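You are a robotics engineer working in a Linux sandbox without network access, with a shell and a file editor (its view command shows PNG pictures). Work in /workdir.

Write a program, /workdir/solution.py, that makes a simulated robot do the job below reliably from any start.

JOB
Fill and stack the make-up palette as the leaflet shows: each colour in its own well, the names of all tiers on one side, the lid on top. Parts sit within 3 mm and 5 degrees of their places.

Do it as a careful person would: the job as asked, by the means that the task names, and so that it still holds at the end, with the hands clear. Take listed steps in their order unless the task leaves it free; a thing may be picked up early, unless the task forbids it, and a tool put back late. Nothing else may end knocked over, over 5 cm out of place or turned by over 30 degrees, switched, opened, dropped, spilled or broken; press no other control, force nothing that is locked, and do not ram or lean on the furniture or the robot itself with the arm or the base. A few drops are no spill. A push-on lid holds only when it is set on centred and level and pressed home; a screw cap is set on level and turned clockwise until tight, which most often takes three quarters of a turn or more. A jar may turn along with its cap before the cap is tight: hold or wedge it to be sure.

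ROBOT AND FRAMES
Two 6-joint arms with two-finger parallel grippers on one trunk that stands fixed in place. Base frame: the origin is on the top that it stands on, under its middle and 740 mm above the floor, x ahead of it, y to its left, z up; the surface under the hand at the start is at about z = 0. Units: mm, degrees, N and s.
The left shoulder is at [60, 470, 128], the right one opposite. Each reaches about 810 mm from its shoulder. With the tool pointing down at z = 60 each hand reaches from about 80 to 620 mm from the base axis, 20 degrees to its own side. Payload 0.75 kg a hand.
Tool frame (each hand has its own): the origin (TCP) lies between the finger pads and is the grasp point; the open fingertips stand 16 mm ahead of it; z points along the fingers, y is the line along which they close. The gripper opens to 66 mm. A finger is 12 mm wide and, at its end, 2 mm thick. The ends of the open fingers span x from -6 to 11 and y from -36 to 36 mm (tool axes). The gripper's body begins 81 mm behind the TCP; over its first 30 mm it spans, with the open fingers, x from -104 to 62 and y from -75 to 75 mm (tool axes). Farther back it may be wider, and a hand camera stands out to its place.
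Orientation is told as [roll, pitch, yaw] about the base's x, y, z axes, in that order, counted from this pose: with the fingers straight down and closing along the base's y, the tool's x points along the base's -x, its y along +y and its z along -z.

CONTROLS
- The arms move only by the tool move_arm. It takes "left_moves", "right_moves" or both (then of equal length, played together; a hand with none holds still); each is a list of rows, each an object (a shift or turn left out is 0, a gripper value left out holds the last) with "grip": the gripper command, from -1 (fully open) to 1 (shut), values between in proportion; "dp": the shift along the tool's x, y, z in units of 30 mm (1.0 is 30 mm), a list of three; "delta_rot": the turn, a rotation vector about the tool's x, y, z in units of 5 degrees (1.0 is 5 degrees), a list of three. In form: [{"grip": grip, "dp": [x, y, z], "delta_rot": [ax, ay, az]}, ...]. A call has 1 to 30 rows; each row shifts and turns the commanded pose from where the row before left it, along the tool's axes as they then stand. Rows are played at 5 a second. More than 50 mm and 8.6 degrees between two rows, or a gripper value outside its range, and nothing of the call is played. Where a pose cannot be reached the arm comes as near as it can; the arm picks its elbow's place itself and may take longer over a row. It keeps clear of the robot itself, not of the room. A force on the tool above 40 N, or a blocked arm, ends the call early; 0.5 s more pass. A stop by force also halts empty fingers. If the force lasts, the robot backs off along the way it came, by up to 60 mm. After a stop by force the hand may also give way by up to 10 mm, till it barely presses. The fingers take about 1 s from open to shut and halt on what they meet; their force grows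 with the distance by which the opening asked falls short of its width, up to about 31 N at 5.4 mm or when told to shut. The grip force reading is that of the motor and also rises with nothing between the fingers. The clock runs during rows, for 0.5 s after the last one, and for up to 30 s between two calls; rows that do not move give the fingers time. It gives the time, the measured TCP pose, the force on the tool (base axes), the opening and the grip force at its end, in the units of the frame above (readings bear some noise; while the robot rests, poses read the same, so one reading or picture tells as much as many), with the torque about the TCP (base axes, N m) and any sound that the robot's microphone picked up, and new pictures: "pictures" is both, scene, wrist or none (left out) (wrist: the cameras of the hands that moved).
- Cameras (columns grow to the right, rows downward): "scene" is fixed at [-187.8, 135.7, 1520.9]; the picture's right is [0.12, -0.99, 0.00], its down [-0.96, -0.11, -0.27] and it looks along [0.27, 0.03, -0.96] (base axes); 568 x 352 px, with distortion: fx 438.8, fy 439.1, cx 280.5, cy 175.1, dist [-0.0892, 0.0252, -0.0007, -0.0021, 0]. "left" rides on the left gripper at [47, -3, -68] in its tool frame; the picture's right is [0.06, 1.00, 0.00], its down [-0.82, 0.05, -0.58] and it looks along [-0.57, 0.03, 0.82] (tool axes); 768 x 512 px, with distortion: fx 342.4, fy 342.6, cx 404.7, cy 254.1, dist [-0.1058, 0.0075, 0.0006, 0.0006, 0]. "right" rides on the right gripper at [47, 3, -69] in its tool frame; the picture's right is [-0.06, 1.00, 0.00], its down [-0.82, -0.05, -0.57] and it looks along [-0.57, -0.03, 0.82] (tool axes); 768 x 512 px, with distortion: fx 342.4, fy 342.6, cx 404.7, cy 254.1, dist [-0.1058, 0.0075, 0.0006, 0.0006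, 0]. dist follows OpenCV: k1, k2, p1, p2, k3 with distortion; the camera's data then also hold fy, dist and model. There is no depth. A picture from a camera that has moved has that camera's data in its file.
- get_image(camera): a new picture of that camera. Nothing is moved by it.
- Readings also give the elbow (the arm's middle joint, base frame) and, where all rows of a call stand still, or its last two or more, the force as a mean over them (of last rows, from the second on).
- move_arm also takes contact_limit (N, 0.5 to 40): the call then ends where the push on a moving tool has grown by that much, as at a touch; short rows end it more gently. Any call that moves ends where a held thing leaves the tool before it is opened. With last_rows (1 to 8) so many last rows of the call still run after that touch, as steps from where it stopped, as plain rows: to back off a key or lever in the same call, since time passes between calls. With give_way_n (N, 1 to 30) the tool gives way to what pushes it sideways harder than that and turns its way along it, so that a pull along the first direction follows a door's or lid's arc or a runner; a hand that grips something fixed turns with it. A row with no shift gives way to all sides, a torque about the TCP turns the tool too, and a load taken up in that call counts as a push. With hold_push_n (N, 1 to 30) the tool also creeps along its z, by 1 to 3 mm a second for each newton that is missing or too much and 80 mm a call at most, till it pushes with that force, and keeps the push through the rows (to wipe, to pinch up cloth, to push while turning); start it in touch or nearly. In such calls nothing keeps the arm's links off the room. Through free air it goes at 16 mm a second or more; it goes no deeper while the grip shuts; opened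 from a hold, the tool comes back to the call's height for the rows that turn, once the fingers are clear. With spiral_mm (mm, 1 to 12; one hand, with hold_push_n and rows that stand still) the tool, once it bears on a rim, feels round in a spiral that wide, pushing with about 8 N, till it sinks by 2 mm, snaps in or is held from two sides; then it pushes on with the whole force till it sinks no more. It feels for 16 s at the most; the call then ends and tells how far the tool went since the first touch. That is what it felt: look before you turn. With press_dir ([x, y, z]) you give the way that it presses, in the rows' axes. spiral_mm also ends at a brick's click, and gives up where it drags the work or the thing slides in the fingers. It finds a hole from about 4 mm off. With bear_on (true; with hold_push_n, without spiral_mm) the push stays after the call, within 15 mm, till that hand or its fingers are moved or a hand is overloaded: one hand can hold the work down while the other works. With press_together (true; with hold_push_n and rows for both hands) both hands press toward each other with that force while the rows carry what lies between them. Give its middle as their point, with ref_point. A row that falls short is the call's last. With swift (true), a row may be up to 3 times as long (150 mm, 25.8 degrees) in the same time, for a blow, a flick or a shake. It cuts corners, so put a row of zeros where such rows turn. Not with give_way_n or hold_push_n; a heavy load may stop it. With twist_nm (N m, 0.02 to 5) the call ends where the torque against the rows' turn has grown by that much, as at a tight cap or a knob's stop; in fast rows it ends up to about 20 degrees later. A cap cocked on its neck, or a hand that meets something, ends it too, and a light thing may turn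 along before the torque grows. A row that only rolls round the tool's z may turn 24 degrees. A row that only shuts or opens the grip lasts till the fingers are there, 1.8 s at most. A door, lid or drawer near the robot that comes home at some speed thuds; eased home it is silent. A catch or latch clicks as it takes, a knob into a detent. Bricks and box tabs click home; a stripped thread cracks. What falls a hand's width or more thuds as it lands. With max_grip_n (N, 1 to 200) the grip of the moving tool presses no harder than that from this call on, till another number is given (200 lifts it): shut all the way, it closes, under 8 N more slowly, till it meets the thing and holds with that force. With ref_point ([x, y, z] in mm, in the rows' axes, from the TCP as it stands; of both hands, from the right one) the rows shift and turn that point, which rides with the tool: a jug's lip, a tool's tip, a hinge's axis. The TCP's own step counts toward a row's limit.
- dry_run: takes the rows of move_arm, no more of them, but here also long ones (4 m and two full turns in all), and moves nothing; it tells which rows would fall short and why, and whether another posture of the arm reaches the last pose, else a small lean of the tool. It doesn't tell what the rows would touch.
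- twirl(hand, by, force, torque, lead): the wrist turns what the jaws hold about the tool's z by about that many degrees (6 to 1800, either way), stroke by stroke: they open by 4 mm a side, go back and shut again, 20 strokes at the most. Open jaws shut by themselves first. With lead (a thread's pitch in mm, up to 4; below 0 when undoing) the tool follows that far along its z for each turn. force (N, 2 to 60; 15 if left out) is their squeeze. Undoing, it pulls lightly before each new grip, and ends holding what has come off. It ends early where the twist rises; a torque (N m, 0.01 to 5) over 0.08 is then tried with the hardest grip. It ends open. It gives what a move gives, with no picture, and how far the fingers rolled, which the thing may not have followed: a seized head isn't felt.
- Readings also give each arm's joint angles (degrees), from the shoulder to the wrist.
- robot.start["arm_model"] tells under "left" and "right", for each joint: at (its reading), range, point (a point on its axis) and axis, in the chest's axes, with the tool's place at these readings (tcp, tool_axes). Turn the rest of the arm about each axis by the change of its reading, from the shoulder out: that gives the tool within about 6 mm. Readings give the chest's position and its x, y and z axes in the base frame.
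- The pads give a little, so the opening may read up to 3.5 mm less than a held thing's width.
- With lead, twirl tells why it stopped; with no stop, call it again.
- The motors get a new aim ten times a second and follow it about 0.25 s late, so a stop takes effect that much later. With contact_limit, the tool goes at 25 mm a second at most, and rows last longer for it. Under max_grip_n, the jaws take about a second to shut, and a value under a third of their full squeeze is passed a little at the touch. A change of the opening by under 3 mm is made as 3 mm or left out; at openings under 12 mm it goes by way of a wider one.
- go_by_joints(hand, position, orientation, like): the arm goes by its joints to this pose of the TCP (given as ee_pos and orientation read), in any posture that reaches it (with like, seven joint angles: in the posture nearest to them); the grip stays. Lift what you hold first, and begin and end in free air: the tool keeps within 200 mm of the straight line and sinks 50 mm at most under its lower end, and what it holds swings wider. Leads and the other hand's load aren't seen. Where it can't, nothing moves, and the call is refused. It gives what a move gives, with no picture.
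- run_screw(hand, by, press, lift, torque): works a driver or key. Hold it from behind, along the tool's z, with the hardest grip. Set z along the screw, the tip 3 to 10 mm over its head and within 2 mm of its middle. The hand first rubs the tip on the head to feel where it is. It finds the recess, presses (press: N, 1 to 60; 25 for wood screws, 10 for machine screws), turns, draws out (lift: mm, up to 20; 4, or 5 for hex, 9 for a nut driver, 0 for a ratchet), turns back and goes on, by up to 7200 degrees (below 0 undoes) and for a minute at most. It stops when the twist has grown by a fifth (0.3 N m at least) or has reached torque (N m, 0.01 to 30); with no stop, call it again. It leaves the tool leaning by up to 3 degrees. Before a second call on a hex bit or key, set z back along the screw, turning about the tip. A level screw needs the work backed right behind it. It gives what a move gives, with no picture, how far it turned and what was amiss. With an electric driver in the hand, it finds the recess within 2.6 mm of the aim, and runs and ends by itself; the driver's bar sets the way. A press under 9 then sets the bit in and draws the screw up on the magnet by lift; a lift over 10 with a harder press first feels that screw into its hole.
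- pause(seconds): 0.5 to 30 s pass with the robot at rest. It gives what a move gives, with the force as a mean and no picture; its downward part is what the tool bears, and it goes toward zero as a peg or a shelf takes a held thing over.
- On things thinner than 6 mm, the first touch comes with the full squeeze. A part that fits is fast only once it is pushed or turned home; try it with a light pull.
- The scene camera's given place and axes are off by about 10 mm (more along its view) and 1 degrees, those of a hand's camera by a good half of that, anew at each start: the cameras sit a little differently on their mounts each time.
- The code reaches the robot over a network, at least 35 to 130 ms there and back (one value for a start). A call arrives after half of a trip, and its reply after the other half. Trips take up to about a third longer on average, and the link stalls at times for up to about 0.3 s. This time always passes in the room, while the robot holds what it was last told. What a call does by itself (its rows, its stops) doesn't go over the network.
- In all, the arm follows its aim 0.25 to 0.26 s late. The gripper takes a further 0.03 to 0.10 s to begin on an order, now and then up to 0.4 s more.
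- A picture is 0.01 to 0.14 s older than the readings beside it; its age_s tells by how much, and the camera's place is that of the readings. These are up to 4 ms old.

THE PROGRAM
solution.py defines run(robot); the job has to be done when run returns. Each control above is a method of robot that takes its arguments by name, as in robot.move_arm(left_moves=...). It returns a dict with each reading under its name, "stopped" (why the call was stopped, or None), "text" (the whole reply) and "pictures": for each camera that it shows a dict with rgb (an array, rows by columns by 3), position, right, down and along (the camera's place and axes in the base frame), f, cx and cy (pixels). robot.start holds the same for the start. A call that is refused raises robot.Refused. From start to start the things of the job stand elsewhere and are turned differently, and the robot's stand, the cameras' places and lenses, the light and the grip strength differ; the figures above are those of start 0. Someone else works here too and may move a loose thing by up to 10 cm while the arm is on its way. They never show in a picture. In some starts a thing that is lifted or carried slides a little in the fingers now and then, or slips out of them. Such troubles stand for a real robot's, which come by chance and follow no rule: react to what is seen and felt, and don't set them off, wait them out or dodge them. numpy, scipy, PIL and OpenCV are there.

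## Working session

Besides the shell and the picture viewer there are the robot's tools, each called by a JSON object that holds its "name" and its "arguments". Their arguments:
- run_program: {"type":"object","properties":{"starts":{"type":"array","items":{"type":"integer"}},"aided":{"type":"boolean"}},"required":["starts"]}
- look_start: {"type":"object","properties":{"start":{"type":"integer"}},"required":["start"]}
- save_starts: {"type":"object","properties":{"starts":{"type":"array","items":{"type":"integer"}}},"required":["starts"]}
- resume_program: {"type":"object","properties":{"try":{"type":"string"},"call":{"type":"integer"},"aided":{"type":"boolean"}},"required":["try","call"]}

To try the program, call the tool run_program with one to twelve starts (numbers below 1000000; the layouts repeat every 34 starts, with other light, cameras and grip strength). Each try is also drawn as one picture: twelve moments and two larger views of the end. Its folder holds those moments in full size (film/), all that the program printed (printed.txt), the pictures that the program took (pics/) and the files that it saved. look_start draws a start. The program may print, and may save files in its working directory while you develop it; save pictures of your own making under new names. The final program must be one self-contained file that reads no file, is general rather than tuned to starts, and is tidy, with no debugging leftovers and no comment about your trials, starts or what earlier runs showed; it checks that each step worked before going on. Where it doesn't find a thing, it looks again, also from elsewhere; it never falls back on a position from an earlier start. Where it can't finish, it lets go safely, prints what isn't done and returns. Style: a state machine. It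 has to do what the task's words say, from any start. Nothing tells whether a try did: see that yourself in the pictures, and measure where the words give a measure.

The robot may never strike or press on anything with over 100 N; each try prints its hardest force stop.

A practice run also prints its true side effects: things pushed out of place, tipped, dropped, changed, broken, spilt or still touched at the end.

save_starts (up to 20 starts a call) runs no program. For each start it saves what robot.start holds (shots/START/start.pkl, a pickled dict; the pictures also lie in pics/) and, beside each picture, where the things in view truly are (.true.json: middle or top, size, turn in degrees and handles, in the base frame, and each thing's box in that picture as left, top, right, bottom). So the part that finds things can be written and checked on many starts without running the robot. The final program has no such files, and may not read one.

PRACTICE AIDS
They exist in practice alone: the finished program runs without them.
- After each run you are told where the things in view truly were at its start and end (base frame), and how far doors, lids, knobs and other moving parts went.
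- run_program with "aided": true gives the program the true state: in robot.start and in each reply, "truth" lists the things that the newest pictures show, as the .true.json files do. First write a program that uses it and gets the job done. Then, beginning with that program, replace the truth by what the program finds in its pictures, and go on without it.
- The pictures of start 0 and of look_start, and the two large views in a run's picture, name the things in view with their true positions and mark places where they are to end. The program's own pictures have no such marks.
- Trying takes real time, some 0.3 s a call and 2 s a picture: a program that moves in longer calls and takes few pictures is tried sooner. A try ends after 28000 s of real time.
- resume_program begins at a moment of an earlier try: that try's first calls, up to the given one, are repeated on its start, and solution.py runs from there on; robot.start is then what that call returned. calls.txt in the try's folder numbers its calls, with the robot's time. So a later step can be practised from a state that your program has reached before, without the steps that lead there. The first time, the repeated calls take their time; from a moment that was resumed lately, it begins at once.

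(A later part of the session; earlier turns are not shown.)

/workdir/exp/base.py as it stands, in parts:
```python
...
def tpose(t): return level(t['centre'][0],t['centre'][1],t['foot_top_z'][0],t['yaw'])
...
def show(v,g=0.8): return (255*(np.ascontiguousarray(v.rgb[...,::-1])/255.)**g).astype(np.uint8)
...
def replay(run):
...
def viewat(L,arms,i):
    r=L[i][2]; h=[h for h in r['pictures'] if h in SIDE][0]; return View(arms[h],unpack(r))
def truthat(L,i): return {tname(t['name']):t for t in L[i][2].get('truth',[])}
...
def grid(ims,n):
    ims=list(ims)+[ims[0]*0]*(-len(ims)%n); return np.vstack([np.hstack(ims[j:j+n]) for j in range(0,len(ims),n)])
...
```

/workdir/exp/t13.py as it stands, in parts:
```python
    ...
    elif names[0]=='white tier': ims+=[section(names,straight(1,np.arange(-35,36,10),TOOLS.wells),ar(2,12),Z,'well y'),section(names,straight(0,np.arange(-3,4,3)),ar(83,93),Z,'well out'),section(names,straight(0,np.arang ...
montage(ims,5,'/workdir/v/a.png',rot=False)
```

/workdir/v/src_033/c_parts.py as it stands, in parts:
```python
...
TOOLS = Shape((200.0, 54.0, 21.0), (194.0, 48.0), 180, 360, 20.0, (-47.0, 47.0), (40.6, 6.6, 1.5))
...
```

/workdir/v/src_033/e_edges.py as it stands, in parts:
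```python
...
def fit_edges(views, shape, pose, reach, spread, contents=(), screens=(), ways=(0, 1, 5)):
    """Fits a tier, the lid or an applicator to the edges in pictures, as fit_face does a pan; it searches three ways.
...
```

{"name": "run_program", "arguments": {"starts": [102,121,122,123,124,127], "aided": true}}

```text
start 102: the program ran to its end; ended at 1111 s after 429 calls; force stops 0; side effects: none; picture: runs/033_start102/film.png
truly, at the start (base frame, mm): palette base middle [325.0, 150.0, 11.0], turned -90.0 degrees; pink blush pan middle [421.0, 58.0, 5.0], turned -94.0 degrees; beige blush pan middle [358.0, 487.0, 5.0], turned -21.0 degrees; orange blush pan middle [421.0, 332.0, 5.0], turned -13.0 degrees; pink palette tier middle [87.0, 263.0, 11.0], turned 86.0 degrees; cream eyeshadow pan middle [238.0, 232.0, 6.0], turned -121.0 degrees; yellow eyeshadow pan middle [318.0, -20.0, 6.0], turned 106.0 degrees; orange eyeshadow pan middle [492.0, 323.0, 6.0], turned 14.0 degrees; red eyeshadow pan middle [401.0, 172.0, 6.0], turned 44.0 degrees; brown eyeshadow pan middle [308.0, 304.0, 6.0], turned -12.0 degrees; teal palette tier middle [459.0, 585.0, 11.0], turned -172.0 degrees; silver eyeshadow pan middle [580.0, -124.0, 6.0], turned 35.0 degrees; green eyeshadow pan middle [456.0, 225.0, 6.0], turned -2.0 degrees; blue eyeshadow pan middle [180.0, 194.0, 6.0], turned -141.0 degrees; purple eyeshadow pan middle [487.0, 394.0, 6.0], turned 154.0 degrees; black eyeshadow pan middle [504.0, 183.0, 6.0], turned -21.0 degrees
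truly, at the end (base frame, mm): palette base middle [325.0, 150.0, 11.0], turned -90.0 degrees; pink palette tier middle [326.0, 149.0, 27.0], turned -90.0 degrees; teal palette tier middle [326.0, 149.0, 43.0], turned -90.0 degrees; white palette tier middle [326.0, 150.0, 59.0], turned -90.0 degrees; palette lid middle [326.0, 150.0, 72.0], turned -90.0 degrees; face tissues box middle [700.0, -430.0, 60.0], turned -81.0 degrees
calls 429 real 1079
 [0.0, -1.4, 11.9]
RELEASE lid [call 425]
CHECK lid [call 427]
  check [-0.35 -0.48  0.24] tilt 0.3 high 0.8 q 0.86 TRUE?
CHOOSE lid [call 428]
FINISH lid [call 428]
The palette is filled and closed.

start 121: the program ran to its end; ended at 1129 s after 439 calls; force stops 0; side effects: none; picture: runs/033_start121/film.png
truly, at the start (base frame, mm): palette base middle [292.0, -67.0, 11.0], turned -96.0 degrees; pink blush pan middle [442.0, 62.0, 5.0], turned 91.0 degrees; beige blush pan middle [430.0, 135.0, 5.0], turned 24.0 degrees; orange blush pan middle [310.0, 164.0, 5.0], turned 24.0 degrees; pink palette tier middle [167.0, 107.0, 11.0], turned 69.0 degrees; cream eyeshadow pan middle [392.0, 282.0, 6.0], turned -75.0 degrees; yellow eyeshadow pan middle [206.0, -54.0, 6.0], turned -86.0 degrees; orange eyeshadow pan middle [494.0, 1.0, 6.0], turned -98.0 degrees; red eyeshadow pan middle [402.0, -140.0, 6.0], turned 81.0 degrees; brown eyeshadow pan middle [543.0, 244.0, 6.0], turned -162.0 degrees; teal palette tier middle [221.0, 329.0, 11.0], turned -15.0 degrees; silver eyeshadow pan middle [468.0, -66.0, 6.0], turned -24.0 degrees; green eyeshadow pan middle [155.0, -119.0, 6.0], turned 127.0 degrees; blue eyeshadow pan middle [384.0, -214.0, 6.0], turned -66.0 degrees; purple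 eyeshadow pan middle [404.0, -38.0, 6.0], turned -55.0 degrees; black eyeshadow pan middle [392.0, -403.0, 6.0], turned 163.0 degrees
truly, at the end (base frame, mm): palette base middle [292.0, -67.0, 11.0], turned -96.0 degrees; pink palette tier middle [292.0, -67.0, 27.0], turned -96.0 degrees; teal palette tier middle [293.0, -67.0, 43.0], turned -96.0 degrees; silver eyeshadow pan middle [300.0, 6.0, 54.0], turned 1.0 degrees; green eyeshadow pan middle [296.0, -30.0, 54.0], turned -58.0 degrees; blue eyeshadow pan middle [293.0, -67.0, 54.0], turned 148.0 degrees; purple eyeshadow pan middle [289.0, -103.0, 54.0], turned -152.0 degrees; black eyeshadow pan middle [286.0, -139.0, 54.0], turned -73.0 degrees; white palette tier middle [293.0, -67.0, 59.0], turned -96.0 degrees; eyeshadow applicator middle [289.0, -114.0, 69.0], turned -96.0 degrees; eyeshadow applicator middle [298.0, -21.0, 69.0], turned 84.0 degrees; palette lid middle [294.0, -66.0, 72.0], turned -96.0 degrees; face tissues box middle [700.0, -630.0, 60.0], turned -81.0 degrees; pen pot middle [700.0, 530.0, 50.0], turned -99.0 degrees
calls 439 real 1098
5.6 F [0.1, 1.6, 9.6]
RELEASE lid [call 435]
CHECK lid [call 437]
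  check [0.16 1.07 0.65] tilt 0.4 high 1.3 q 0.87 TRUE?
CHOOSE lid [call 438]
FINISH lid [call 438]
The palette is filled and closed.

start 122: the program ran to its end; ended at 1067 s after 448 calls; force stops 0; side effects: none; picture: runs/033_start122/film.png
truly, at the start (base frame, mm): palette base middle [275.0, 0.0, 11.0], turned -90.0 degrees; pink blush pan middle [436.0, -32.0, 5.0], turned 140.0 degrees; beige blush pan middle [357.0, 82.0, 5.0], turned -159.0 degrees; orange blush pan middle [397.0, 414.0, 5.0], turned -145.0 degrees; pink palette tier middle [113.0, 128.0, 11.0], turned -172.0 degrees; cream eyeshadow pan middle [312.0, 233.0, 6.0], turned 89.0 degrees; yellow eyeshadow pan middle [452.0, -107.0, 6.0], turned 176.0 degrees; orange eyeshadow pan middle [369.0, 347.0, 6.0], turned 16.0 degrees; red eyeshadow pan middle [149.0, 7.0, 6.0], turned 176.0 degrees; brown eyeshadow pan middle [163.0, 52.0, 6.0], turned 178.0 degrees; teal palette tier middle [214.0, 301.0, 11.0], turned 88.0 degrees; silver eyeshadow pan middle [376.0, -188.0, 6.0], turned -93.0 degrees; green eyeshadow pan middle [168.0, -53.0, 6.0], turned -108.0 degrees; blue eyeshadow pan middle [394.0, -132.0, 6.0], turned -55.0 degrees; purple eyeshadow pan middle [31.0, 225.0, 6.0], turned -76.0 degrees; black eyeshadow pan middle [91.0, -40.0, 6.0], turned 43.0 degrees
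truly, at the end (base frame, mm): palette base middle [277.0, 0.0, 11.0], turned -89.0 degrees; pink palette tier middle [278.0, 0.0, 27.0], turned -89.0 degrees; teal palette tier middle [278.0, 1.0, 43.0], turned -89.0 degrees; silver eyeshadow pan middle [276.0, 73.0, 54.0], turned 48.0 degrees; green eyeshadow pan middle [278.0, 37.0, 54.0], turned 14.0 degrees; blue eyeshadow pan middle [278.0, 1.0, 54.0], turned -149.0 degrees; purple eyeshadow pan middle [279.0, -36.0, 54.0], turned -118.0 degrees; black eyeshadow pan middle [280.0, -73.0, 54.0], turned -31.0 degrees; white palette tier middle [278.0, 1.0, 59.0], turned -88.0 degrees; palette lid middle [278.0, 0.0, 72.0], turned 92.0 degrees; face tissues box middle [650.0, -580.0, 60.0], turned -81.0 degrees; pen pot middle [650.0, 580.0, 50.0], turned -99.0 degrees
calls 448 real 1015
 F [0.3, 2.9, 9.3]
RELEASE lid [call 444]
CHECK lid [call 446]
  check [ 0.06 -0.6   0.86] tilt 0.6 high 1.8 q 0.86 TRUE?
CHOOSE lid [call 447]
FINISH lid [call 447]
The palette is filled and closed.

start 123: the program ran to its end; ended at 917 s after 415 calls; force stops 0; side effects: none; picture: runs/033_start123/film.png
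truly, at the start (base frame, mm): palette base middle [255.0, 77.0, 11.0], turned -87.0 degrees; pink blush pan middle [451.0, 388.0, 5.0], turned 141.0 degrees; beige blush pan middle [433.0, 244.0, 5.0], turned 179.0 degrees; orange blush pan middle [88.0, 283.0, 5.0], turned 89.0 degrees; pink palette tier middle [225.0, 402.0, 11.0], turned -87.0 degrees; cream eyeshadow pan middle [378.0, -34.0, 6.0], turned 55.0 degrees; yellow eyeshadow pan middle [336.0, 94.0, 6.0], turned -137.0 degrees; orange eyeshadow pan middle [374.0, 483.0, 6.0], turned -90.0 degrees; red eyeshadow pan middle [397.0, 161.0, 6.0], turned -174.0 degrees; brown eyeshadow pan middle [180.0, 20.0, 6.0], turned 84.0 degrees; teal palette tier middle [305.0, 360.0, 11.0], turned -90.0 degrees; silver eyeshadow pan middle [446.0, -50.0, 6.0], turned -27.0 degrees; green eyeshadow pan middle [397.0, 302.0, 6.0], turned 98.0 degrees; blue eyeshadow pan middle [344.0, 171.0, 6.0], turned 49.0 degrees; purple eyeshadow pan middle [157.0, 179.0, 6.0], turned 97.0 degrees; black eyeshadow pan middle [128.0, 115.0, 6.0], turned -109.0 degrees
truly, at the end (base frame, mm): palette base middle [256.0, 77.0, 11.0], turned -87.0 degrees; pink palette tier middle [256.0, 77.0, 27.0], turned -87.0 degrees; teal palette tier middle [256.0, 78.0, 43.0], turned -87.0 degrees; white palette tier middle [256.0, 79.0, 59.0], turned -87.0 degrees; eyeshadow applicator middle [259.0, 32.0, 69.0], turned 93.0 degrees; eyeshadow applicator middle [254.0, 126.0, 69.0], turned -87.0 degrees; palette lid middle [256.0, 79.0, 72.0], turned 93.0 degrees; face tissues box middle [650.0, -480.0, 60.0], turned -81.0 degrees; pen pot middle [650.0, 680.0, 50.0], turned -99.0 degrees
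calls 415 real 966
 F [1.2, 2.8, 7.7]
RELEASE lid [call 411]
CHECK lid [call 413]
  check [-0.1   0.12  0.15] tilt 0.4 high 0.9 q 0.86 TRUE?
CHOOSE lid [call 414]
FINISH lid [call 414]
The palette is filled and closed.

start 124: the program ran to its end; ended at 962 s after 378 calls; force stops 0; side effects: none; picture: runs/033_start124/film.png
truly, at the start (base frame, mm): palette base middle [257.0, 172.0, 11.0], turned 13.0 degrees; pink blush pan middle [347.0, 35.0, 5.0], turned -27.0 degrees; beige blush pan middle [402.0, 157.0, 5.0], turned -174.0 degrees; orange blush pan middle [433.0, 220.0, 5.0], turned 11.0 degrees; pink palette tier middle [228.0, 409.0, 11.0], turned -97.0 degrees; cream eyeshadow pan middle [471.0, 72.0, 6.0], turned -84.0 degrees; yellow eyeshadow pan middle [504.0, -80.0, 6.0], turned -121.0 degrees; orange eyeshadow pan middle [441.0, 294.0, 6.0], turned -174.0 degrees; red eyeshadow pan middle [267.0, 25.0, 6.0], turned -163.0 degrees; brown eyeshadow pan middle [447.0, 421.0, 6.0], turned -50.0 degrees; teal palette tier middle [355.0, 345.0, 11.0], turned -91.0 degrees; silver eyeshadow pan middle [252.0, -208.0, 6.0], turned 121.0 degrees; green eyeshadow pan middle [554.0, 369.0, 6.0], turned -54.0 degrees; blue eyeshadow pan middle [513.0, 241.0, 6.0], turned 164.0 degrees; purple eyeshadow pan middle [151.0, 271.0, 6.0], turned 171.0 degrees; black eyeshadow pan middle [81.0, -96.0, 6.0], turned -28.0 degrees
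truly, at the end (base frame, mm): palette base middle [257.0, 171.0, 11.0], turned 13.0 degrees; pink palette tier middle [258.0, 171.0, 27.0], turned 13.0 degrees; teal palette tier middle [258.0, 171.0, 43.0], turned 13.0 degrees; silver eyeshadow pan middle [188.0, 154.0, 54.0], turned 68.0 degrees; green eyeshadow pan middle [223.0, 163.0, 54.0], turned -163.0 degrees; blue eyeshadow pan middle [258.0, 171.0, 54.0], turned 87.0 degrees; purple eyeshadow pan middle [294.0, 179.0, 54.0], turned 21.0 degrees; black eyeshadow pan middle [330.0, 187.0, 54.0], turned 23.0 degrees; white palette tier middle [193.0, -26.0, 11.0], turned 96.0 degrees; eyeshadow applicator middle [422.0, -92.0, 5.0], turned 134.0 degrees; eyeshadow applicator middle [459.0, -255.0, 5.0], turned -137.0 degrees; palette lid middle [345.0, -202.0, 8.0], turned -90.0 degrees; face tissues box middle [700.0, -480.0, 60.0], turned -81.0 degrees
calls 378 real 920
0.05] tilt 0.0 q 0.42 False
white tier: the white tier is not where it was
CHOOSE white tier [call 377]
FINISH white tier [call 377]
Not in place: white tier, first applicator, second applicator, lid

start 127: the program ran to its end; ended at 1513 s after 458 calls; force stops 0; side effects: none; picture: runs/033_start127/film.png
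truly, at the start (base frame, mm): palette base middle [226.0, -33.0, 11.0], turned 28.0 degrees; pink blush pan middle [466.0, -284.0, 5.0], turned -55.0 degrees; beige blush pan middle [518.0, 23.0, 5.0], turned 95.0 degrees; orange blush pan middle [532.0, 142.0, 5.0], turned 87.0 degrees; pink palette tier middle [81.0, 182.0, 11.0], turned -43.0 degrees; cream eyeshadow pan middle [448.0, 285.0, 6.0], turned -152.0 degrees; yellow eyeshadow pan middle [429.0, -139.0, 6.0], turned -103.0 degrees; orange eyeshadow pan middle [400.0, 19.0, 6.0], turned 48.0 degrees; red eyeshadow pan middle [490.0, -224.0, 6.0], turned 87.0 degrees; brown eyeshadow pan middle [470.0, 192.0, 6.0], turned 107.0 degrees; teal palette tier middle [315.0, 196.0, 11.0], turned -108.0 degrees; silver eyeshadow pan middle [516.0, -378.0, 6.0], turned -19.0 degrees; green eyeshadow pan middle [412.0, 92.0, 6.0], turned -65.0 degrees; blue eyeshadow pan middle [169.0, -145.0, 6.0], turned 53.0 degrees; purple eyeshadow pan middle [410.0, 210.0, 6.0], turned 58.0 degrees; black eyeshadow pan middle [235.0, -181.0, 6.0], turned 155.0 degrees
truly, at the end (base frame, mm): palette base middle [227.0, -34.0, 11.0], turned 27.0 degrees; pink palette tier middle [227.0, -34.0, 27.0], turned 27.0 degrees; teal palette tier middle [228.0, -34.0, 43.0], turned 27.0 degrees; silver eyeshadow pan middle [163.0, -68.0, 54.0], turned 110.0 degrees; white palette tier middle [228.0, -34.0, 59.0], turned 27.0 degrees; eyeshadow applicator middle [269.0, -12.0, 69.0], turned 27.0 degrees; palette lid middle [228.0, -34.0, 72.0], turned 27.0 degrees; pen pot middle [700.0, 530.0, 50.0], turned -99.0 degrees
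calls 458 real 1492
LEASE lid [call 454]
CHECK lid [call 456]
  check [1.49 0.82 0.26] tilt 0.7 high 1.5 q 0.86 TRUE [0. 0. 0.] yaw -0 tilt 0
CHOOSE lid [call 457]
FINISH lid [call 457]
The palette is filled and closed.
```

```bash
cd /workdir && python3 exp/sumry.py 033 | cut -c1-150 | head -70; grep -n "white tier" runs/033_start124/out.txt | head -50 | cut -c1-170
```

```text
033_start102 calls 428 relays 3
   GRASP@45 pink blush: the pink blush is not where it was
   LIFT@71 beige blush: lift ended early (stopped in row 5 (left hand): the held thing left the tool; the commanded pose 
   RECOVER@72 beige blush: the beige blush is not where it was
   ALIGN@82 beige blush: align ended early (stopped in row 5 (left hand): the held thing left the tool; the commanded pose
   RECOVER@83 beige blush: the beige blush is not where it was
   ~beige blush@93 held [ 0.01  0.02 -2.09] [ 0.04 -0.5  -0.02] slid 2.3 q 0.78 opening 29.4
   ~orange blush@109 held [ 0.11 -0.   -3.77] [-0.01 -0.93  0.09] slid 4.2 q 0.78 opening 29.4
   INSPECT@237 silver pan: the fingers are not at the right height
   INSPECT@243 silver pan: the fingers are not at the right height
   LIFT@410 lid: lift ended early (stopped in row 7 (left hand): the held thing left the tool; the commanded pose is now t
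   RECOVER@411 lid: the lid is not where it was
   FINISH@428 The palette is filled and closed.
033_start121 calls 438 relays 1
   LOWER@164 yellow pan: it does not go down
   LOWER@171 yellow pan: it does not go down
   LOWER@211 red pan: it does not go down
   LOWER@250 brown pan: it does not go down
   INSPECT@388 first applicator: the fingers are not at the right height
   LOWER@397 first applicator: it does not go down
   FINISH@438 The palette is filled and closed.
033_start122 calls 447 relays 0
   ALIGN@79 orange blush: align ended early (stopped in row 17 (left hand): the held thing left the tool; the commanded po
   RECOVER@80 orange blush: the orange blush is not where it was
   GRASP@88 orange blush: grasp ended early (stopped in row 3 (left hand): the held thing left the tool; the commanded pos
   GRASP@99 orange blush: the fingers did not get it
   ~pink tier@170 held [-0.02  0.01 -2.87] [ 0.03  0.03 -0.01] slid 2.9 q 0.68 opening 53.6
   ~yellow pan@201 held [-0.38  0.07 -3.19] [-0.03  0.16 -0.  ] slid 3.2 q 0.75 opening 25.8
   LOWER@418 second applicator: it does not go down
   FINISH@447 The palette is filled and closed.
033_start123 calls 414 relays 0
   ~pink blush@49 held [ 0.01  0.02 -3.79] [-0.06 -1.31  0.02] slid 4.3 q 0.78 opening 29.4
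   INSPECT@238 silver pan: the fingers are not at the right height
   LOWER@245 silver pan: it does not go down
   ~white tier@337 held [-0.08 -0.06 -2.34] [0.07 0.04 0.09] slid 2.4 q 0.65 opening 53.6
   INSPECT@350 first applicator: the fingers are not at the right height
   INSPECT@355 first applicator: the fingers are not at the right height
   LOWER@377 second applicator: it does not go down
   LOWER@385 second applicator: it does not go down
   FINISH@414 The palette is filled and closed.
033_start124 calls 377 relays 5
   INSPECT@137 cream pan: the fingers are not at the right height
   INSPECT@142 cream pan: the fingers are not at the right height
   READ_NAME@340 white tier: the white tier is not where it was
   APPROACH@347 white tier: the white tier is not where it was
   APPROACH@350 white tier: the white tier is not where it was
   APPROACH@353 white tier: the white tier is not where it was
   APPROACH@358 white tier: the white tier is not where it was
   APPROACH@361 white tier: the white tier is not where it was
   APPROACH@364 white tier: the white tier is not where it was
   APPROACH@369 white tier: the white tier is not where it was
   APPROACH@372 white tier: the white tier is not where it was
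   APPROACH@375 white tier: the white tier is not where it was
   FINISH@377 Not in place: white tier, first applicator, second applicator, lid
033_start127 calls 457 relays 0
   INSPECT@61 beige blush: the fingers are not at the right height
   LOWER@85 orange blush: it does not go down
   GRASP@216 silver pan: the silver pan is not where it was
   GRASP@221 silver pan: the silver pan is not where it was
   READ_NAME@300 white tier: the white tier is not where it was
   SEARCH@302 white tier: it is nowhere to be seen
   ALIGN@399 first applicator: the white tier is not where it was
   FINISH@457 The palette is filled and closed.
at grasp 132 xy [0.64 1.26 1.79] z [-2.38 -0.76  0.29  1.27  3.09]
gripped 131 xy [0.65 1.31 4.52] z [-4.79 -1.21  0.1   1.4   5.12]
down 150 xy [0.54 1.14 1.93] z [-1.16 -0.13  0.65  2.79  3.81]
stages [  0 116  23   8   3] slid [2.9  4.24 4.28]
6:  found white tier [194.53 -26.89  -0.58] 96.0
412:READ_NAME white tier [call 340]
413:  sight white tier [193.95 -26.98  -0.7 ] 96.1 moved [-0.03  0.58 -0.12] tilt 0.0 q 0.5 False
414:white tier: the white tier is not where it was
415:CHOOSE white tier [call 342]
416:SEARCH white tier [call 342]
417:  found white tier [193.38 -15.22  -0.55] 95.9
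418:CHOOSE white tier [call 344]
419:READ_NAME white tier [call 344]
420:  sight white tier [193.   -14.76  -0.58] 96.1 moved [ 0.5   0.33 -0.03] tilt 0.0 q 0.53 True
422:CHOOSE white tier [call 346]
423:MAKE_ROOM white tier [call 347]
424:PREPARE white tier [call 347]
426:APPROACH white tier [call 347]
427:  sight white tier [193.52 -15.98  -0.43] 95.8 moved [-1.28 -0.39  0.15] tilt 0.0 q 0.44 False
428:white tier: the white tier is not where it was
429:CHOOSE white tier [call 348]
430:SEARCH white tier [call 348]
431:  found white tier [193.44 -14.6   -0.57] 96.0
432:CHOOSE white tier [call 349]
433:MAKE_ROOM white tier [call 350]
434:PREPARE white tier [call 350]
436:APPROACH white tier [call 350]
437:  sight white tier [193.31 -15.88  -0.47] 95.9 moved [-1.26  0.27  0.09] tilt 0.0 q 0.47 False
438:white tier: the white tier is not where it was
439:CHOOSE white tier [call 351]
440:SEARCH white tier [call 351]
441:  found white tier [193.44 -15.26  -0.47] 96.0
442:CHOOSE white tier [call 352]
443:MAKE_ROOM white tier [call 353]
444:PREPARE white tier [call 353]
446:APPROACH white tier [call 353]
447:  sight white tier [193.32 -13.09  -0.68] 95.9 moved [ 2.18 -0.11 -0.21] tilt 0.0 q 0.43 False
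448:white tier: the white tier is not where it was
449:CHOOSE white tier [call 355]
450:SEARCH white tier [call 355]
451:  found white tier [193.58 -15.11  -0.55] 96.0
452:CHOOSE white tier [call 357]
453:MAKE_ROOM white tier [call 358]
454:PREPARE white tier [call 358]
456:APPROACH white tier [call 358]
457:  sight white tier [193.26 -14.54  -0.29] 95.9 moved [0.6  0.26 0.26] tilt 0.0 q 0.49 False
458:white tier: the white tier is not where it was
459:CHOOSE white tier [call 359]
460:SEARCH white tier [call 359]
461:  found white tier [193.4  -15.5   -0.58] 96.0
462:CHOOSE white tier [call 360]
463:MAKE_ROOM white tier [call 361]
464:PREPARE white tier [call 361]
466:APPROACH white tier [call 361]
```

```bash
cd /workdir && cat src/d_view.py src/e_edges.py; cat exp/base.py
```

```text
# ---------------------------------------------------------------------------------------- pictures

# The outline of the +y finger as the hand's camera sees it, with the gripper shut (tool frame).
FINGER_EDGE = np.array([[18.1, 22.3, -32.1], [8.7, 0.25, 16.6], [-1.3, -0.15, 15.65], [-18.75, 4.75, -32.1]])
TO_TINT = np.float32([[1 / 3, 1, 0], [1 / 3, -1, 1], [1 / 3, 0, -1]])
CLIPPED = 249


def sample(image, pixels):
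    """An image's values at pixels of any array shape."""
    count = pixels.size // 2
    flat = np.zeros((count // 256 + 1, 256, 2), np.float32)
    flat.reshape(-1, 2)[:count] = np.clip(pixels.reshape(-1, 2), -50, 2000)
    values = cv2.remap(image, flat, None, cv2.INTER_LINEAR).reshape((-1,) + image.shape[2:])
    return values[:count].reshape(pixels.shape[:-1] + image.shape[2:])


def wood_in(rgb):
    """The logarithms of the table's red, green and blue in a picture."""
    logs = np.log(rgb + 4)
    tint, clipped = logs @ TO_TINT, rgb.max(2) > CLIPPED
    wood = np.all((tint > (4.2, -0.1, 0.22)) & (tint < (5.6, 0.4, 0.6)), 2) & (clipped | (tint[..., 1] > 0.08))
    if np.mean(wood & ~clipped) < 0.02:
        return np.float32([5.3, 5.08, 4.72])
    return np.median((logs - logs[..., 2:])[wood & ~clipped], 0) + np.median(logs[wood, 2])


class View:
    """A picture of a hand's camera, with the joints as they were read."""

    def __init__(self, arm, reply):
        picture = reply["pictures"][arm.hand]
        self.arm, self.opening = arm, reply[arm.hand + "_width"]
        self.joints = inverse(arm.hand, read_tool(reply, arm.hand))
        self.focal = np.array([picture["f"], picture["fy"]])
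        self.centre, self.bend = np.array([picture["cx"], picture["cy"]]), np.array(picture["dist"])
        self.rgb = cv2.GaussianBlur(picture["rgb"].astype(np.float32), (0, 0), 0.7)
        self.wood = wood_in(self.rgb[::4, ::4])
        self.update()

    def update(self):
        """Takes over the arm's present calibration."""
        self.tool = self.arm.true_pose(self.joints)
        self.camera = self.tool @ self.arm.mount
        self.free = self._beside_fingers()

    def moved_to(self, tool):
        """A stand-in that tells what would be in sight from another pose of the tool."""
        view = copy(self)
        view.tool, view.camera = tool, tool @ self.arm.mount
        return view

    def pixels(self, seen):
        """Where points given in the camera's frame lie in the picture."""
        x = seen[..., :2] / np.maximum(seen[..., 2:], 1.0)
        r2 = np.minimum((x * x).sum(-1, keepdims=True), 3.5)
        k1, k2, p1, p2 = self.bend[:4]
        skew = 2 * x * (x @ [p2, p1])[..., None] + r2 * [p2, p1]
        return (x * (1 + k1 * r2 + k2 * r2 * r2) + skew) * self.focal + self.centre

    def project(self, points):
        return self.pixels(carry(inv(self.camera), points))

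    def rays(self, pixels):
        """The directions of pixels in the camera's frame."""
        rays = np.ones(np.shape(pixels)[:-1] + (3,))
        rays[..., :2] = (pixels - self.centre) / self.focal
        for _ in range(12):
            rays[..., :2] += 1.2 * (pixels - self.pixels(rays)) / self.focal
        return rays

    def on_plane(self, pixels, z):
        rays = self.rays(pixels) @ self.camera[:3, :3].T
        return self.camera[:3, 3] + rays * (z - self.camera[2, 3]) / np.minimum(rays[..., 2:], -0.05)

    def shows(self, pixels, screens=()):
        """Which pixels are hidden neither by the gripper nor by screens, the shapes and poses of parts."""
        free = self.free.copy() if screens else self.free
        for shape, pose in screens:
            corners = self.project(carry(pose, np.vstack([shape.outline(1.0), shape.outline(1.0, shape.size[2] + 0.5)])))
            cv2.fillConvexPoly(free, cv2.convexHull(np.int32(corners)), 0)
        return sample(free, pixels) > 0.99

    def slopes(self):
        """How steeply the colour changes at each pixel."""
        root = np.sqrt(self.rgb + 8)
        return np.sqrt((cv2.Sobel(root, -1, 1, 0) ** 2 + cv2.Sobel(root, -1, 0, 1) ** 2).sum(2)) / 8

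    def colours(self, points):
        """The colours of those points that are in sight."""
        pixels = self.project(points)
        return sample(self.rgb, pixels[self.shows(pixels)])

    def tint(self, rgb, expected):
        """Colours relative to the table; clipped channels are filled in as the expected tint would have them."""
        logs, like = np.log(rgb + 4) - self.wood, np.float32(expected) @ np.linalg.inv(TO_TINT)
        clipped = rgb > CLIPPED
        light = np.maximum((logs - like).max(-1), np.where(clipped.all(-1), 0, -9))
        return np.where(clipped, like + light[..., None], logs) @ TO_TINT

    def gap(self, rgb, colour):
        """How unlike a part's colour these are; 1 is about as far as light and shade take them."""
        shade, glare = np.float32(colour).reshape(-1, 3)[[0, -1]]
        leeway = np.float32([0.4, 0.08, 0.11]) + np.float32([0, 0.17, 0.17]) * np.abs(shade + glare) / 2
        gap, span = (self.tint(rgb, glare) - shade) / leeway, (glare - shade) / leeway
        return length(gap - np.clip(gap @ span / (span @ span + 1e-6), 0, 1)[..., None] * span)

    def is_wood(self, rgb):
        return np.all(np.abs(self.tint(rgb, (0, 0, 0)) - (-0.12, 0.015, 0.01)) < (0.53, 0.075, 0.13), -1) & (rgb[..., 2] < CLIPPED)

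    def finger_edges(self):
        return [(FINGER_EDGE + [0, self.opening / 2, 0]) * [1, side, 1] for side in (-1, 1)]

    def _beside_fingers(self):
        """1 where the picture shows the room, 0 where it shows the gripper."""
        free = np.ones(self.rgb.shape[:2], np.float32)
        for side, (root, tip, heel, foot) in zip((-1, 1), self.finger_edges()):
            hump = np.array([28.5, side * (self.opening / 2 + 14), -41.0])
            corners = [hump + [0, side * 30, 0], hump, root, tip, heel, foot + 0.5 * (foot - heel)]
            line = np.concatenate([np.linspace(a, b, 6) for a, b in zip(corners, corners[1:])])
            line = self.pixels(carry(inv(self.arm.mount), line))
            rim = self.centre[0] + side * 600
            outline = np.int32(np.round([[rim, line[0, 1]], *line, [line[-1, 0], 900], [rim, 900]]))
            cv2.fillPoly(free, [outline], 0)
            cv2.polylines(free, [outline], True, 0, 7)
        free[:2], free[-2:], free[:, :2], free[:, -2:] = 0, 0, 0, 0
        return free

# ------------------------------------------------------------------------------------------- edges

def image_normals(view, points, tangents):
    pixels = view.project(points)
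    along = view.project(points + 0.1 * tangents) - pixels
    return pixels, along[:, ::-1] * [-1, 1] / np.maximum(length(along), 1e-9)[:, None]


def edge_profiles(view, pixels, normals, reach):
    """The colour gradient across edges: offsets in pixels, gradients, and where they are in sight."""
    offsets = np.arange(-reach - 0.5, reach + 0.6, 0.5)
    line = pixels[:, None] + offsets[:, None] * normals[:, None]
    sideways = normals[:, None, ::-1] * [-1, 1]
    colours = sum(sample(view.rgb, line + k * sideways) for k in (-1.5, 0, 1.5)) / 3
    gradients = (colours[:, 2:] - colours[:, :-2]) / np.sqrt(colours.mean((1, 2), keepdims=True) + 20)
    return offsets[1:-1], gradients, view.shows(line[:, 1:-1])


def peaks_of(offsets, strength):
    """Marks the local maxima of profiles and gives their places between the samples."""
    before, here, after = strength[:, :-2], strength[:, 1:-1], strength[:, 2:]
    places = offsets[1:-1] + 0.25 * (after - before) / np.maximum(2 * here - before - after, 1e-6)
    return np.where((here > before) & (here >= after), here, 0.0), places


def fit_face(views, shape, pose, reach, spread, turn=0):
    """Fits the border of a pan's top, within reach; spread is the doubt in the six ways of nudge, turned by turn.

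    The first edge from the inside, by hue or by brightness too, is the colour's or else the metal rim's.
    Gives the pose and the share of the whole border that was found where the pose has it."""
    points, outward = shape.border(2.0)
    points = points * [1, 1, 0]
    top, total = pose @ shift(z=shape.size[2]), len(points) * len(views)
    tangents = np.cross([0, 0, 1], outward) @ top[:3, :3].T

    def moved(x):
        return top @ rot(2, turn) @ nudge(x) @ rot(2, -turn)

    def fitted(brightness, rim):
        found = []
        for view, pixels, normals, offsets, gradients, shown in profiles:
            strength, places = peaks_of(offsets, length(gradients - (1 - brightness) * gradients.mean(2, keepdims=True)))
            strength *= shown[:, 1:-1]
            clear = strength > np.maximum(0.15, 0.35 * strength.max(1, keepdims=True))
            edges = pixels + places[np.arange(len(points)), clear.argmax(1)][:, None] * normals
            good = clear.any(1) & view.shows(pixels)
            found.append((view, (points + rim * outward)[good], edges[good], normals[good]))

        def misfit(x):
            return np.concatenate([((view.project(carry(moved(x), border)) - edges) * normals).sum(1) / 0.5
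                                   for view, border, edges, normals in found])

        x = solve(misfit, change, spread, width=1.5)
        errors = misfit(x)
        cost = np.log1p((errors / 1.5) ** 2).sum() + total - len(errors) + ((x / spread) ** 2).sum()
        return cost, x, (np.abs(errors) < 2).sum() / total

    change = np.zeros(6)
    for window in (reach, reach / 2 + 0.5, 1.5):
        profiles = []
        for view in views:
            scale = view.focal[0] / length(top[:3, 3] - view.camera[:3, 3])
            pixels, normals = image_normals(view, carry(moved(change), points), tangents)
            profiles.append((view, pixels, normals, *edge_profiles(view, pixels, normals, np.ceil(window * scale + 1.5))))
        fits = [fitted(brightness, rim) for brightness in (1.0, 0.15) for rim in (0.0, (shape.size[1] - shape.face[1]) / 2)]
        _, change, share = min(fits, key=lambda fit: fit[0])
    return moved(change) @ shift(z=-shape.size[2]), share


def slab_edges(shape, eye, filled):
    """The edges of a tier or the lid that can be seen from eye: points and outward normals."""
    def seen(edge, least=-9.0, most=9.0):
        points, normals = edge
        lean = ((eye - points) * normals).sum(1) / (eye[2] - points[:, 2])
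        return [array[(least < lean) & (lean < most)] for array in edge]

    (a, b), top = np.array(shape.face) / 2, shape.size[2]
    ledge = ring(shape.size[0] / 2, shape.size[1] / 2, 3.0, SHOULDER)
    edges = [seen(ledge, least=-0.85 if shape.wells else -9.0),
             seen(ring(shape.size[0] / 2, shape.size[1] / 2, 3.0, 0.3, step=6.0), least=0.15)]
    if shape.wells:
        edges += [seen(ring(a, b, 2.0, SHOULDER), least=0.3), seen(ring(a, b, 2.0, top - CHAMFER), least=-1.0),
                  ring(a - CHAMFER, b - CHAMFER, 2.0, top, step=6.0)]
    for centre in set(shape.wells) - set(filled):
        edges += [seen(ring(*shape.well, top - CHAMFER, centre), most=1.0),
                  seen(ring(*shape.well, SHOULDER + 0.3, centre), most=-0.3),
                  ring(*np.array(shape.well) + CHAMFER, top, centre, step=6.0)]
    return [np.vstack(arrays) for arrays in zip(*edges)]


def applicator_edges(eye):
    """The outline of an applicator's handle and of its two tips as seen from eye."""
    def outline(a, b, radius, centre=0.0):
        points, normals = ring(a, b, radius, middle, centre, step=1.5)
        lean = ((eye - points) * normals).sum(1, keepdims=True) / (eye[2] - middle)
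        rounding = radius * ((normals - lean * [0, 0, 1]) / np.hypot(1, lean) - normals)
        points = points + rounding - np.sign(lean) * [0, 0, middle - 0.2 - radius]
        clear = (lean[:, 0] < 0) | (np.abs(normals[:, 0]) < 0.3) | (normals[:, 0] * centre > 0)
        clear &= np.abs(points[:, 0]) > 27 if centre * eye[0] < 0 else True
        return points[clear], normals[clear]

    a, b, middle = np.array(APPLICATOR.size) / 2
    edges = [outline(*np.array(APPLICATOR.face) / 2, 2.0)] + [outline(8.7, b, 3.2, side * (a - 8.7)) for side in (-1, 1)]
    return [np.vstack(arrays) for arrays in zip(*edges)]


def edges_in_sight(view, shape, pose, contents, screens):
    """The edges of a part and of its contents that a picture shows: points and outward normals.

    contents are the shapes and places of the parts in its wells; screens are the shapes and poses of parts in front."""
    def shown(points, normals, screens):
        clear = view.shows(view.project(carry(pose, points)), screens)
        return points[clear], normals[clear]

    eye, filled = carry(inv(pose), view.camera[:3, 3]), [place[0, 3] for _, place in contents]
    own = applicator_edges(eye) if shape is APPLICATOR else slab_edges(shape, eye, filled)
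    edges = [shown(*own, [*screens, *((part, pose @ place) for part, place in contents)])]
    for part, place in contents:
        points, normals = applicator_edges(eye - place[:3, 3]) if part is APPLICATOR else part.border(4.0)
        proud = points[:, 2] > DEPTH
        edges.append(shown(carry(place, points[proud]), normals[proud], screens))
    return [np.vstack(arrays) for arrays in zip(*edges)]


def best_step(slopes, offsets, profiles, window, ways):
    """The two shifts and the turn, within a window, that lay the edges on the strongest gradients."""
    grid = np.linspace(-window, window, 2 * int(np.ceil(window / 0.5)) + 1)
    steps = np.array(list(itertools.product(grid, grid, 0.7 * grid))) @ np.eye(6)[ways]
    smooth = cv2.GaussianBlur(profiles, (7, 1), 1.2)
    places = np.clip(np.rint((steps @ slopes.T - offsets[0]) * 2), 0, len(offsets) - 1).astype(int)
    return steps[smooth[np.arange(len(slopes)), places].sum(1).argmax()]


def fit_edges(views, shape, pose, reach, spread, contents=(), screens=(), ways=(0, 1, 5)):
    """Fits a tier, the lid or an applicator to the edges in pictures, as fit_face does a pan; it searches three ways.

    Gives the pose and the share that was found of the edges in sight, or less if crosswise ones are missing."""
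    change, spread = np.zeros(6), np.array(spread, float)
    for window in (reach, 1.0):
        slopes, profiles, crosswise = [], [], []
        now = pose @ nudge(change)
        for view in views:
            points, outward = edges_in_sight(view, shape, now, contents, screens)
            pixels, normals = image_normals(view, carry(now, points), np.cross([0, 0, 1], outward) @ now[:3, :3].T)
            slopes.append(np.transpose([((view.project(carry(now @ nudge(d), points)) - pixels) * normals).sum(1) * 10
                                        for d in np.eye(6) / 10]))
            offsets, gradients, shown = edge_profiles(view, pixels, normals, np.ceil(window * 6))
            profiles.append(np.sqrt(np.minimum(length(gradients), 2.0) * shown + 0.03))
            crosswise.extend(np.abs(outward[:, 0]) > 0.7)
        slopes, profiles = np.vstack(slopes), np.vstack(profiles).astype(np.float32)
        if len(slopes) < 30:
            return pose, 0.0
        few = slice(None, None, len(slopes) // 400 + 1)
        step = best_step(slopes[few], offsets, profiles[few], window, list(ways))
        strength, places = peaks_of(offsets, profiles)
        weight = np.maximum(strength - 0.35, 0)
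        for blur in (1.5, 1.0, 0.8, 0.7, 0.7, 0.7):
            gaps = places - (slopes @ step)[:, None]
            pull = weight * np.exp(-0.5 * (gaps / blur) ** 2)
            trust = pull.sum(1) / (pull.sum(1) + 0.15)
            gap = (pull * gaps).sum(1) / (pull.sum(1) + 1e-9)
            information = (slopes.T * trust) @ slopes / 4 + np.diag(spread ** -2)
            step += np.linalg.solve(information, slopes.T @ (trust * gap) / 4 - (change + step) / spread ** 2)
        change += step
    return pose @ nudge(change), min(trust.mean(), (trust[crosswise].sum() + 8 * trust.mean()) / (sum(crosswise) + 8))


def looks_shifted(before, view, shape, held):
    """Whether the part between the fingers looks shifted against an earlier picture of it."""
    area = np.zeros(view.free.shape, np.uint8)
    top = view.project(carry(view.tool @ held, shape.outline(0.3, shape.size[2])))
    rows, columns = np.nonzero(cv2.fillConvexPoly(area, cv2.convexHull(np.int32(top)), 1) * view.free)
    old, new = np.sqrt(before.slopes()[rows, columns]), np.sqrt(view.slopes())
    likeness = {down: np.corrcoef(old, new[(rows + down) % len(new), columns])[0, 1] for down in range(-12, 13)}
    return likeness[0] < max(0.45, max(likeness.values()) - 0.1)


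def fit_held(view, shape, held, turn):
    """Fits a part between the fingers, where it can only slide along the pads and swing about the closing line.

    Gives its pose in the tool's frame and how well that is borne out. A slide has to show plainly to count."""
    fits = []
    for reach, slack in ((1.5, 0.04), (5.0, 4.0)):
        spread = np.array([slack, 0.2, slack, 0.3, 1.5 * slack, 0.3])
        if shape in PANS:
            fits.append(fit_face([view], shape, view.tool @ held, reach, spread, turn))
        else:
            fits.append(fit_edges([view], shape, view.tool @ held, reach, spread, ways=(0, 2, 4)))
    pose, share = fits[int(fits[1][1] > fits[0][1] + 0.1)]
    return inv(view.tool) @ pose, share
import sys,time,glob; sys.path.insert(0,'/workdir')
from common import load,truth,pickle,montage,bgr,json
for f in sorted(glob.glob('/workdir/src/[a-y]_*.py')): exec(compile(open(f).read(),f,'exec'))
np.set_printoptions(precision=2,suppress=True,linewidth=200)
def tname(n): return n.replace(' eyeshadow','').replace('palette base','base').replace('palette ','').replace('blush pan','blush')
def tpose(t): return level(t['centre'][0],t['centre'][1],t['foot_top_z'][0],t['yaw'])
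class FakeArm:
    def __init__(s,h,start):
        s.hand=h; s.offsets=np.zeros(6); s.mount=inv(read_tool(start,h))@read_camera(start['pictures'][h]); s.mount[:3,3]=47,-3*SIDE[h],-68
import __main__
for _n in ("View","Build"): setattr(__main__,_n,globals()[_n])
def show(v,g=0.8): return (255*(np.ascontiguousarray(v.rgb[...,::-1])/255.)**g).astype(np.uint8)
def calviews(k):
    V=pickle.load(open(f'/workdir/v/cal{k}.pkl','rb'))
    for v in V: v.rgb=v.rgb.astype(np.float32); v.tint=v.tint.astype(np.float32); v.update()
    return V
def readlog(run):
    f=open(glob.glob(f'/workdir/runs/{run}*/log.pk')[0],'rb'); L=[]
    while True:
        try: L.append(pickle.load(f))
        except EOFError: return L
def unpack(r):
    r=dict(r)
    if r.get('pictures'): r['pictures']={c:dict(p,rgb=cv2.imdecode(p['rgb'],1)) for c,p in r['pictures'].items()}
    return r
import os
def surveyed(s,run='015',redo=False):
    L=readlog(f'{run}_start{s}'+'/'*0) if False else [x for x in _log(f'/workdir/runs/{run}_start{s}/log.pk')]
    class R: start=unpack(L[0][2])
    arms={h:Arm(R,h) for h in SIDE}; views=[]; T=dict(truth(s%34)); T={tname(n):t for n,t in T.items()}
    for n,k,r in L[1:]:
        for t in r.get('truth',[]): T[tname(t['name'])]=t
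        for h in r.get('pictures') or (): 
            if h in SIDE: views.append(View(arms[h],unpack(r)))
    f=f'/workdir/v/err{s}.pkl'
    if os.path.exists(f) and not redo:
        for h,e in pickle.load(open(f,'rb')).items(): arms[h].adopt(e)
        for v in views: v.update()
    else:
        fingers=[]
        for a in arms.values():
            V=[v for v in views if v.arm is a]; F=max((FingerOutline(v) for v in V[:4]),key=lambda f:f.quality); e=a.errors; e[6:12]=F.change; a.adopt(e); fingers.append(F)
        for v in views: v.update()
        e=calibrate(list(arms.values()),fingers,views)
        for (h,a),F in zip(arms.items(),fingers): print(s,h,len(e[h]),np.percentile(e[h],[50,90,100]),'F',F.quality.round(2),np.sqrt((F.misfit(a.errors[6:12])**2).mean()).round(2),a.errors)
        pickle.dump({h:a.errors for h,a in arms.items()},open(f,'wb'))
    return arms,views,T
def _log(p):
    f=open(p,'rb')
    while True:
        try: yield pickle.load(f)
        except EOFError: return
STARTS=[3,6,7,8,10,11,12,13]
def top(views,T,z,hx,hy,s=4):
    X,Y=np.meshgrid(np.arange(-hx,hx,1/s),np.arange(hy,-hy,-1/s)); P=carry(T,np.stack([X,Y,X*0+z],-1))
    return [(sample(v.rgb,v.project(P))[...,::-1]*(0.3+0.7*v.shows(v.project(P))[...,None])).astype(np.uint8) for v in views]
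def log(*a): print(*a)
def replay(run):
    L=list(_log(f'/workdir/runs/{run}/log.pk'))
    class R: start=unpack(L[0][2])
    arms={h:Arm(R,h) for h in SIDE}
    f=f'/workdir/v/err_{run}.pkl'
    if os.path.exists(f):
        for h,e in pickle.load(open(f,'rb')).items(): arms[h].adopt(e)
    else:
        views=[]
        for n,k,r in L[1:]:
            views+=[View(arms[h],unpack(r)) for h in (r.get('pictures') or ()) if h in SIDE]
            if len(views)==32: break
        calibrate(list(arms.values()),views)
        pickle.dump({h:a.errors for h,a in arms.items()},open(f,'wb'))
    return L,arms
def viewat(L,arms,i):
    r=L[i][2]; h=[h for h in r['pictures'] if h in SIDE][0]; return View(arms[h],unpack(r))
def truthat(L,i): return {tname(t['name']):t for t in L[i][2].get('truth',[])}
def crop(v,centre,half=70,scale=3,g=0.8,marks=()):
    c=v.project(np.array(centre,float)); M=np.float32([[scale,0,half*scale-c[0]*scale],[0,scale,half*scale-c[1]*scale]])
    im=cv2.warpAffine(show(v,g),M,(2*half*scale,)*2,flags=cv2.INTER_CUBIC)
    for P,col in marks:
        for q in v.project(P): cv2.circle(im,tuple(np.int32(np.round(M@np.r_[q,1]))),1,col,-1)
    return im
def grid(ims,n):
    ims=list(ims)+[ims[0]*0]*(-len(ims)%n); return np.vstack([np.hstack(ims[j:j+n]) for j in range(0,len(ims),n)])
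Arm.clears=lambda s,t: True
```

```bash
cd /workdir && rm -f v/a.png && cat > exp/w124.py <<'E'
from base import *
ims=[]
for run,calls,nm in (('033_start124',(342,348),'white tier'),('033_start127',(301,302),'white tier')):
    L,arms=replay(run)
    for i in calls:
        while not L[i][2].get('pictures'): i+=1
        v=viewat(L,arms,i); T=truthat(L,i)
        im=show(v,1.0)
        if nm in T:
            p,share=fit_edges([v],TOOLS,tpose(T[nm]),5.0,[5,5,.7,.01,.01,5]); print(run,i,p[:3,3],tpose(T[nm])[:3,3],share,np.exp(v.wood))
        ims.append(im)
cv2.imwrite('/workdir/v/a.png',grid(ims,2))
E
cd exp && timeout 500 python3 w124.py; sed -n '/READ_NAME white tier/,+14p' ../runs/033_start127/out.txt | cut -c1-150 | head -30
```

```text
  calibration [(array([0.21, 0.47]), np.float64(0.99), array([-0.49,  0.09, -0.14,  0.97, -0.54, -0.97,  1.73, -4.04, -3.77, -0.48, -0.33,  0.08,  0.04, -1.42, -0.69, -0.02, -0.07])), (array([0.23, 0.51]), np.float64(0.98), array([ 0.65, -0.45,  0.58, -2.76, -0.62, -1.85, -2.36,  2.79, 10.71, -0.12, -0.16,  0.21, -0.2 ,  1.47, -0.2 , -0.1 ,  0.12]))]
  calibration [(array([0.25, 0.54]), np.float64(0.99), array([ 0.29,  0.22,  0.28,  0.36,  0.21,  0.28, -5.05, -4.2 ,  2.78, -0.01,  0.73, -0.36,  0.67, -0.05,  0.21, -0.07, -0.34])), (array([0.23, 0.88]), np.float64(0.99), array([  0.33,   0.05,   0.35,   0.25,  -2.09,  -1.45,  10.08,  -4.92, -10.65,  -0.22,  -0.38,   0.  ,  -0.73,  -0.14,  -0.1 ,  -0.07,  -0.39]))]
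033_start127 302 [ 100.71 -312.36   -0.01] [ 100. -312.    0.] 0.7339368672083554 [197.71 178.   133.46]
033_start127 302 [ 100.71 -312.36   -0.01] [ 100. -312.    0.] 0.7339368672083554 [197.71 178.   133.46]
READ_NAME white tier [call 300]
  sight white tier [ 77.95 180.28   0.03] 135.5 moved [0.77 4.36 0.34] tilt 0.0 q 0.12 False
white tier: the white tier is not where it was
CHOOSE white tier [call 302]
SEARCH white tier [call 302]
white tier: it is nowhere to be seen
CHOOSE white tier [call 343]
SEARCH white tier [call 343]
  found white tier [ 103.15 -311.4     0.06] 150.0
CHOOSE white tier [call 371]
READ_NAME white tier [call 371]
  sight white tier [ 103.6  -310.57   -0.48] 149.6 moved [ 0.03 -0.94 -0.55] tilt 0.0 q 0.57 True
  lettering {0: np.float32(0.073232934)}
CHOOSE white tier [call 374]
MAKE_ROOM white tier [call 375]
```

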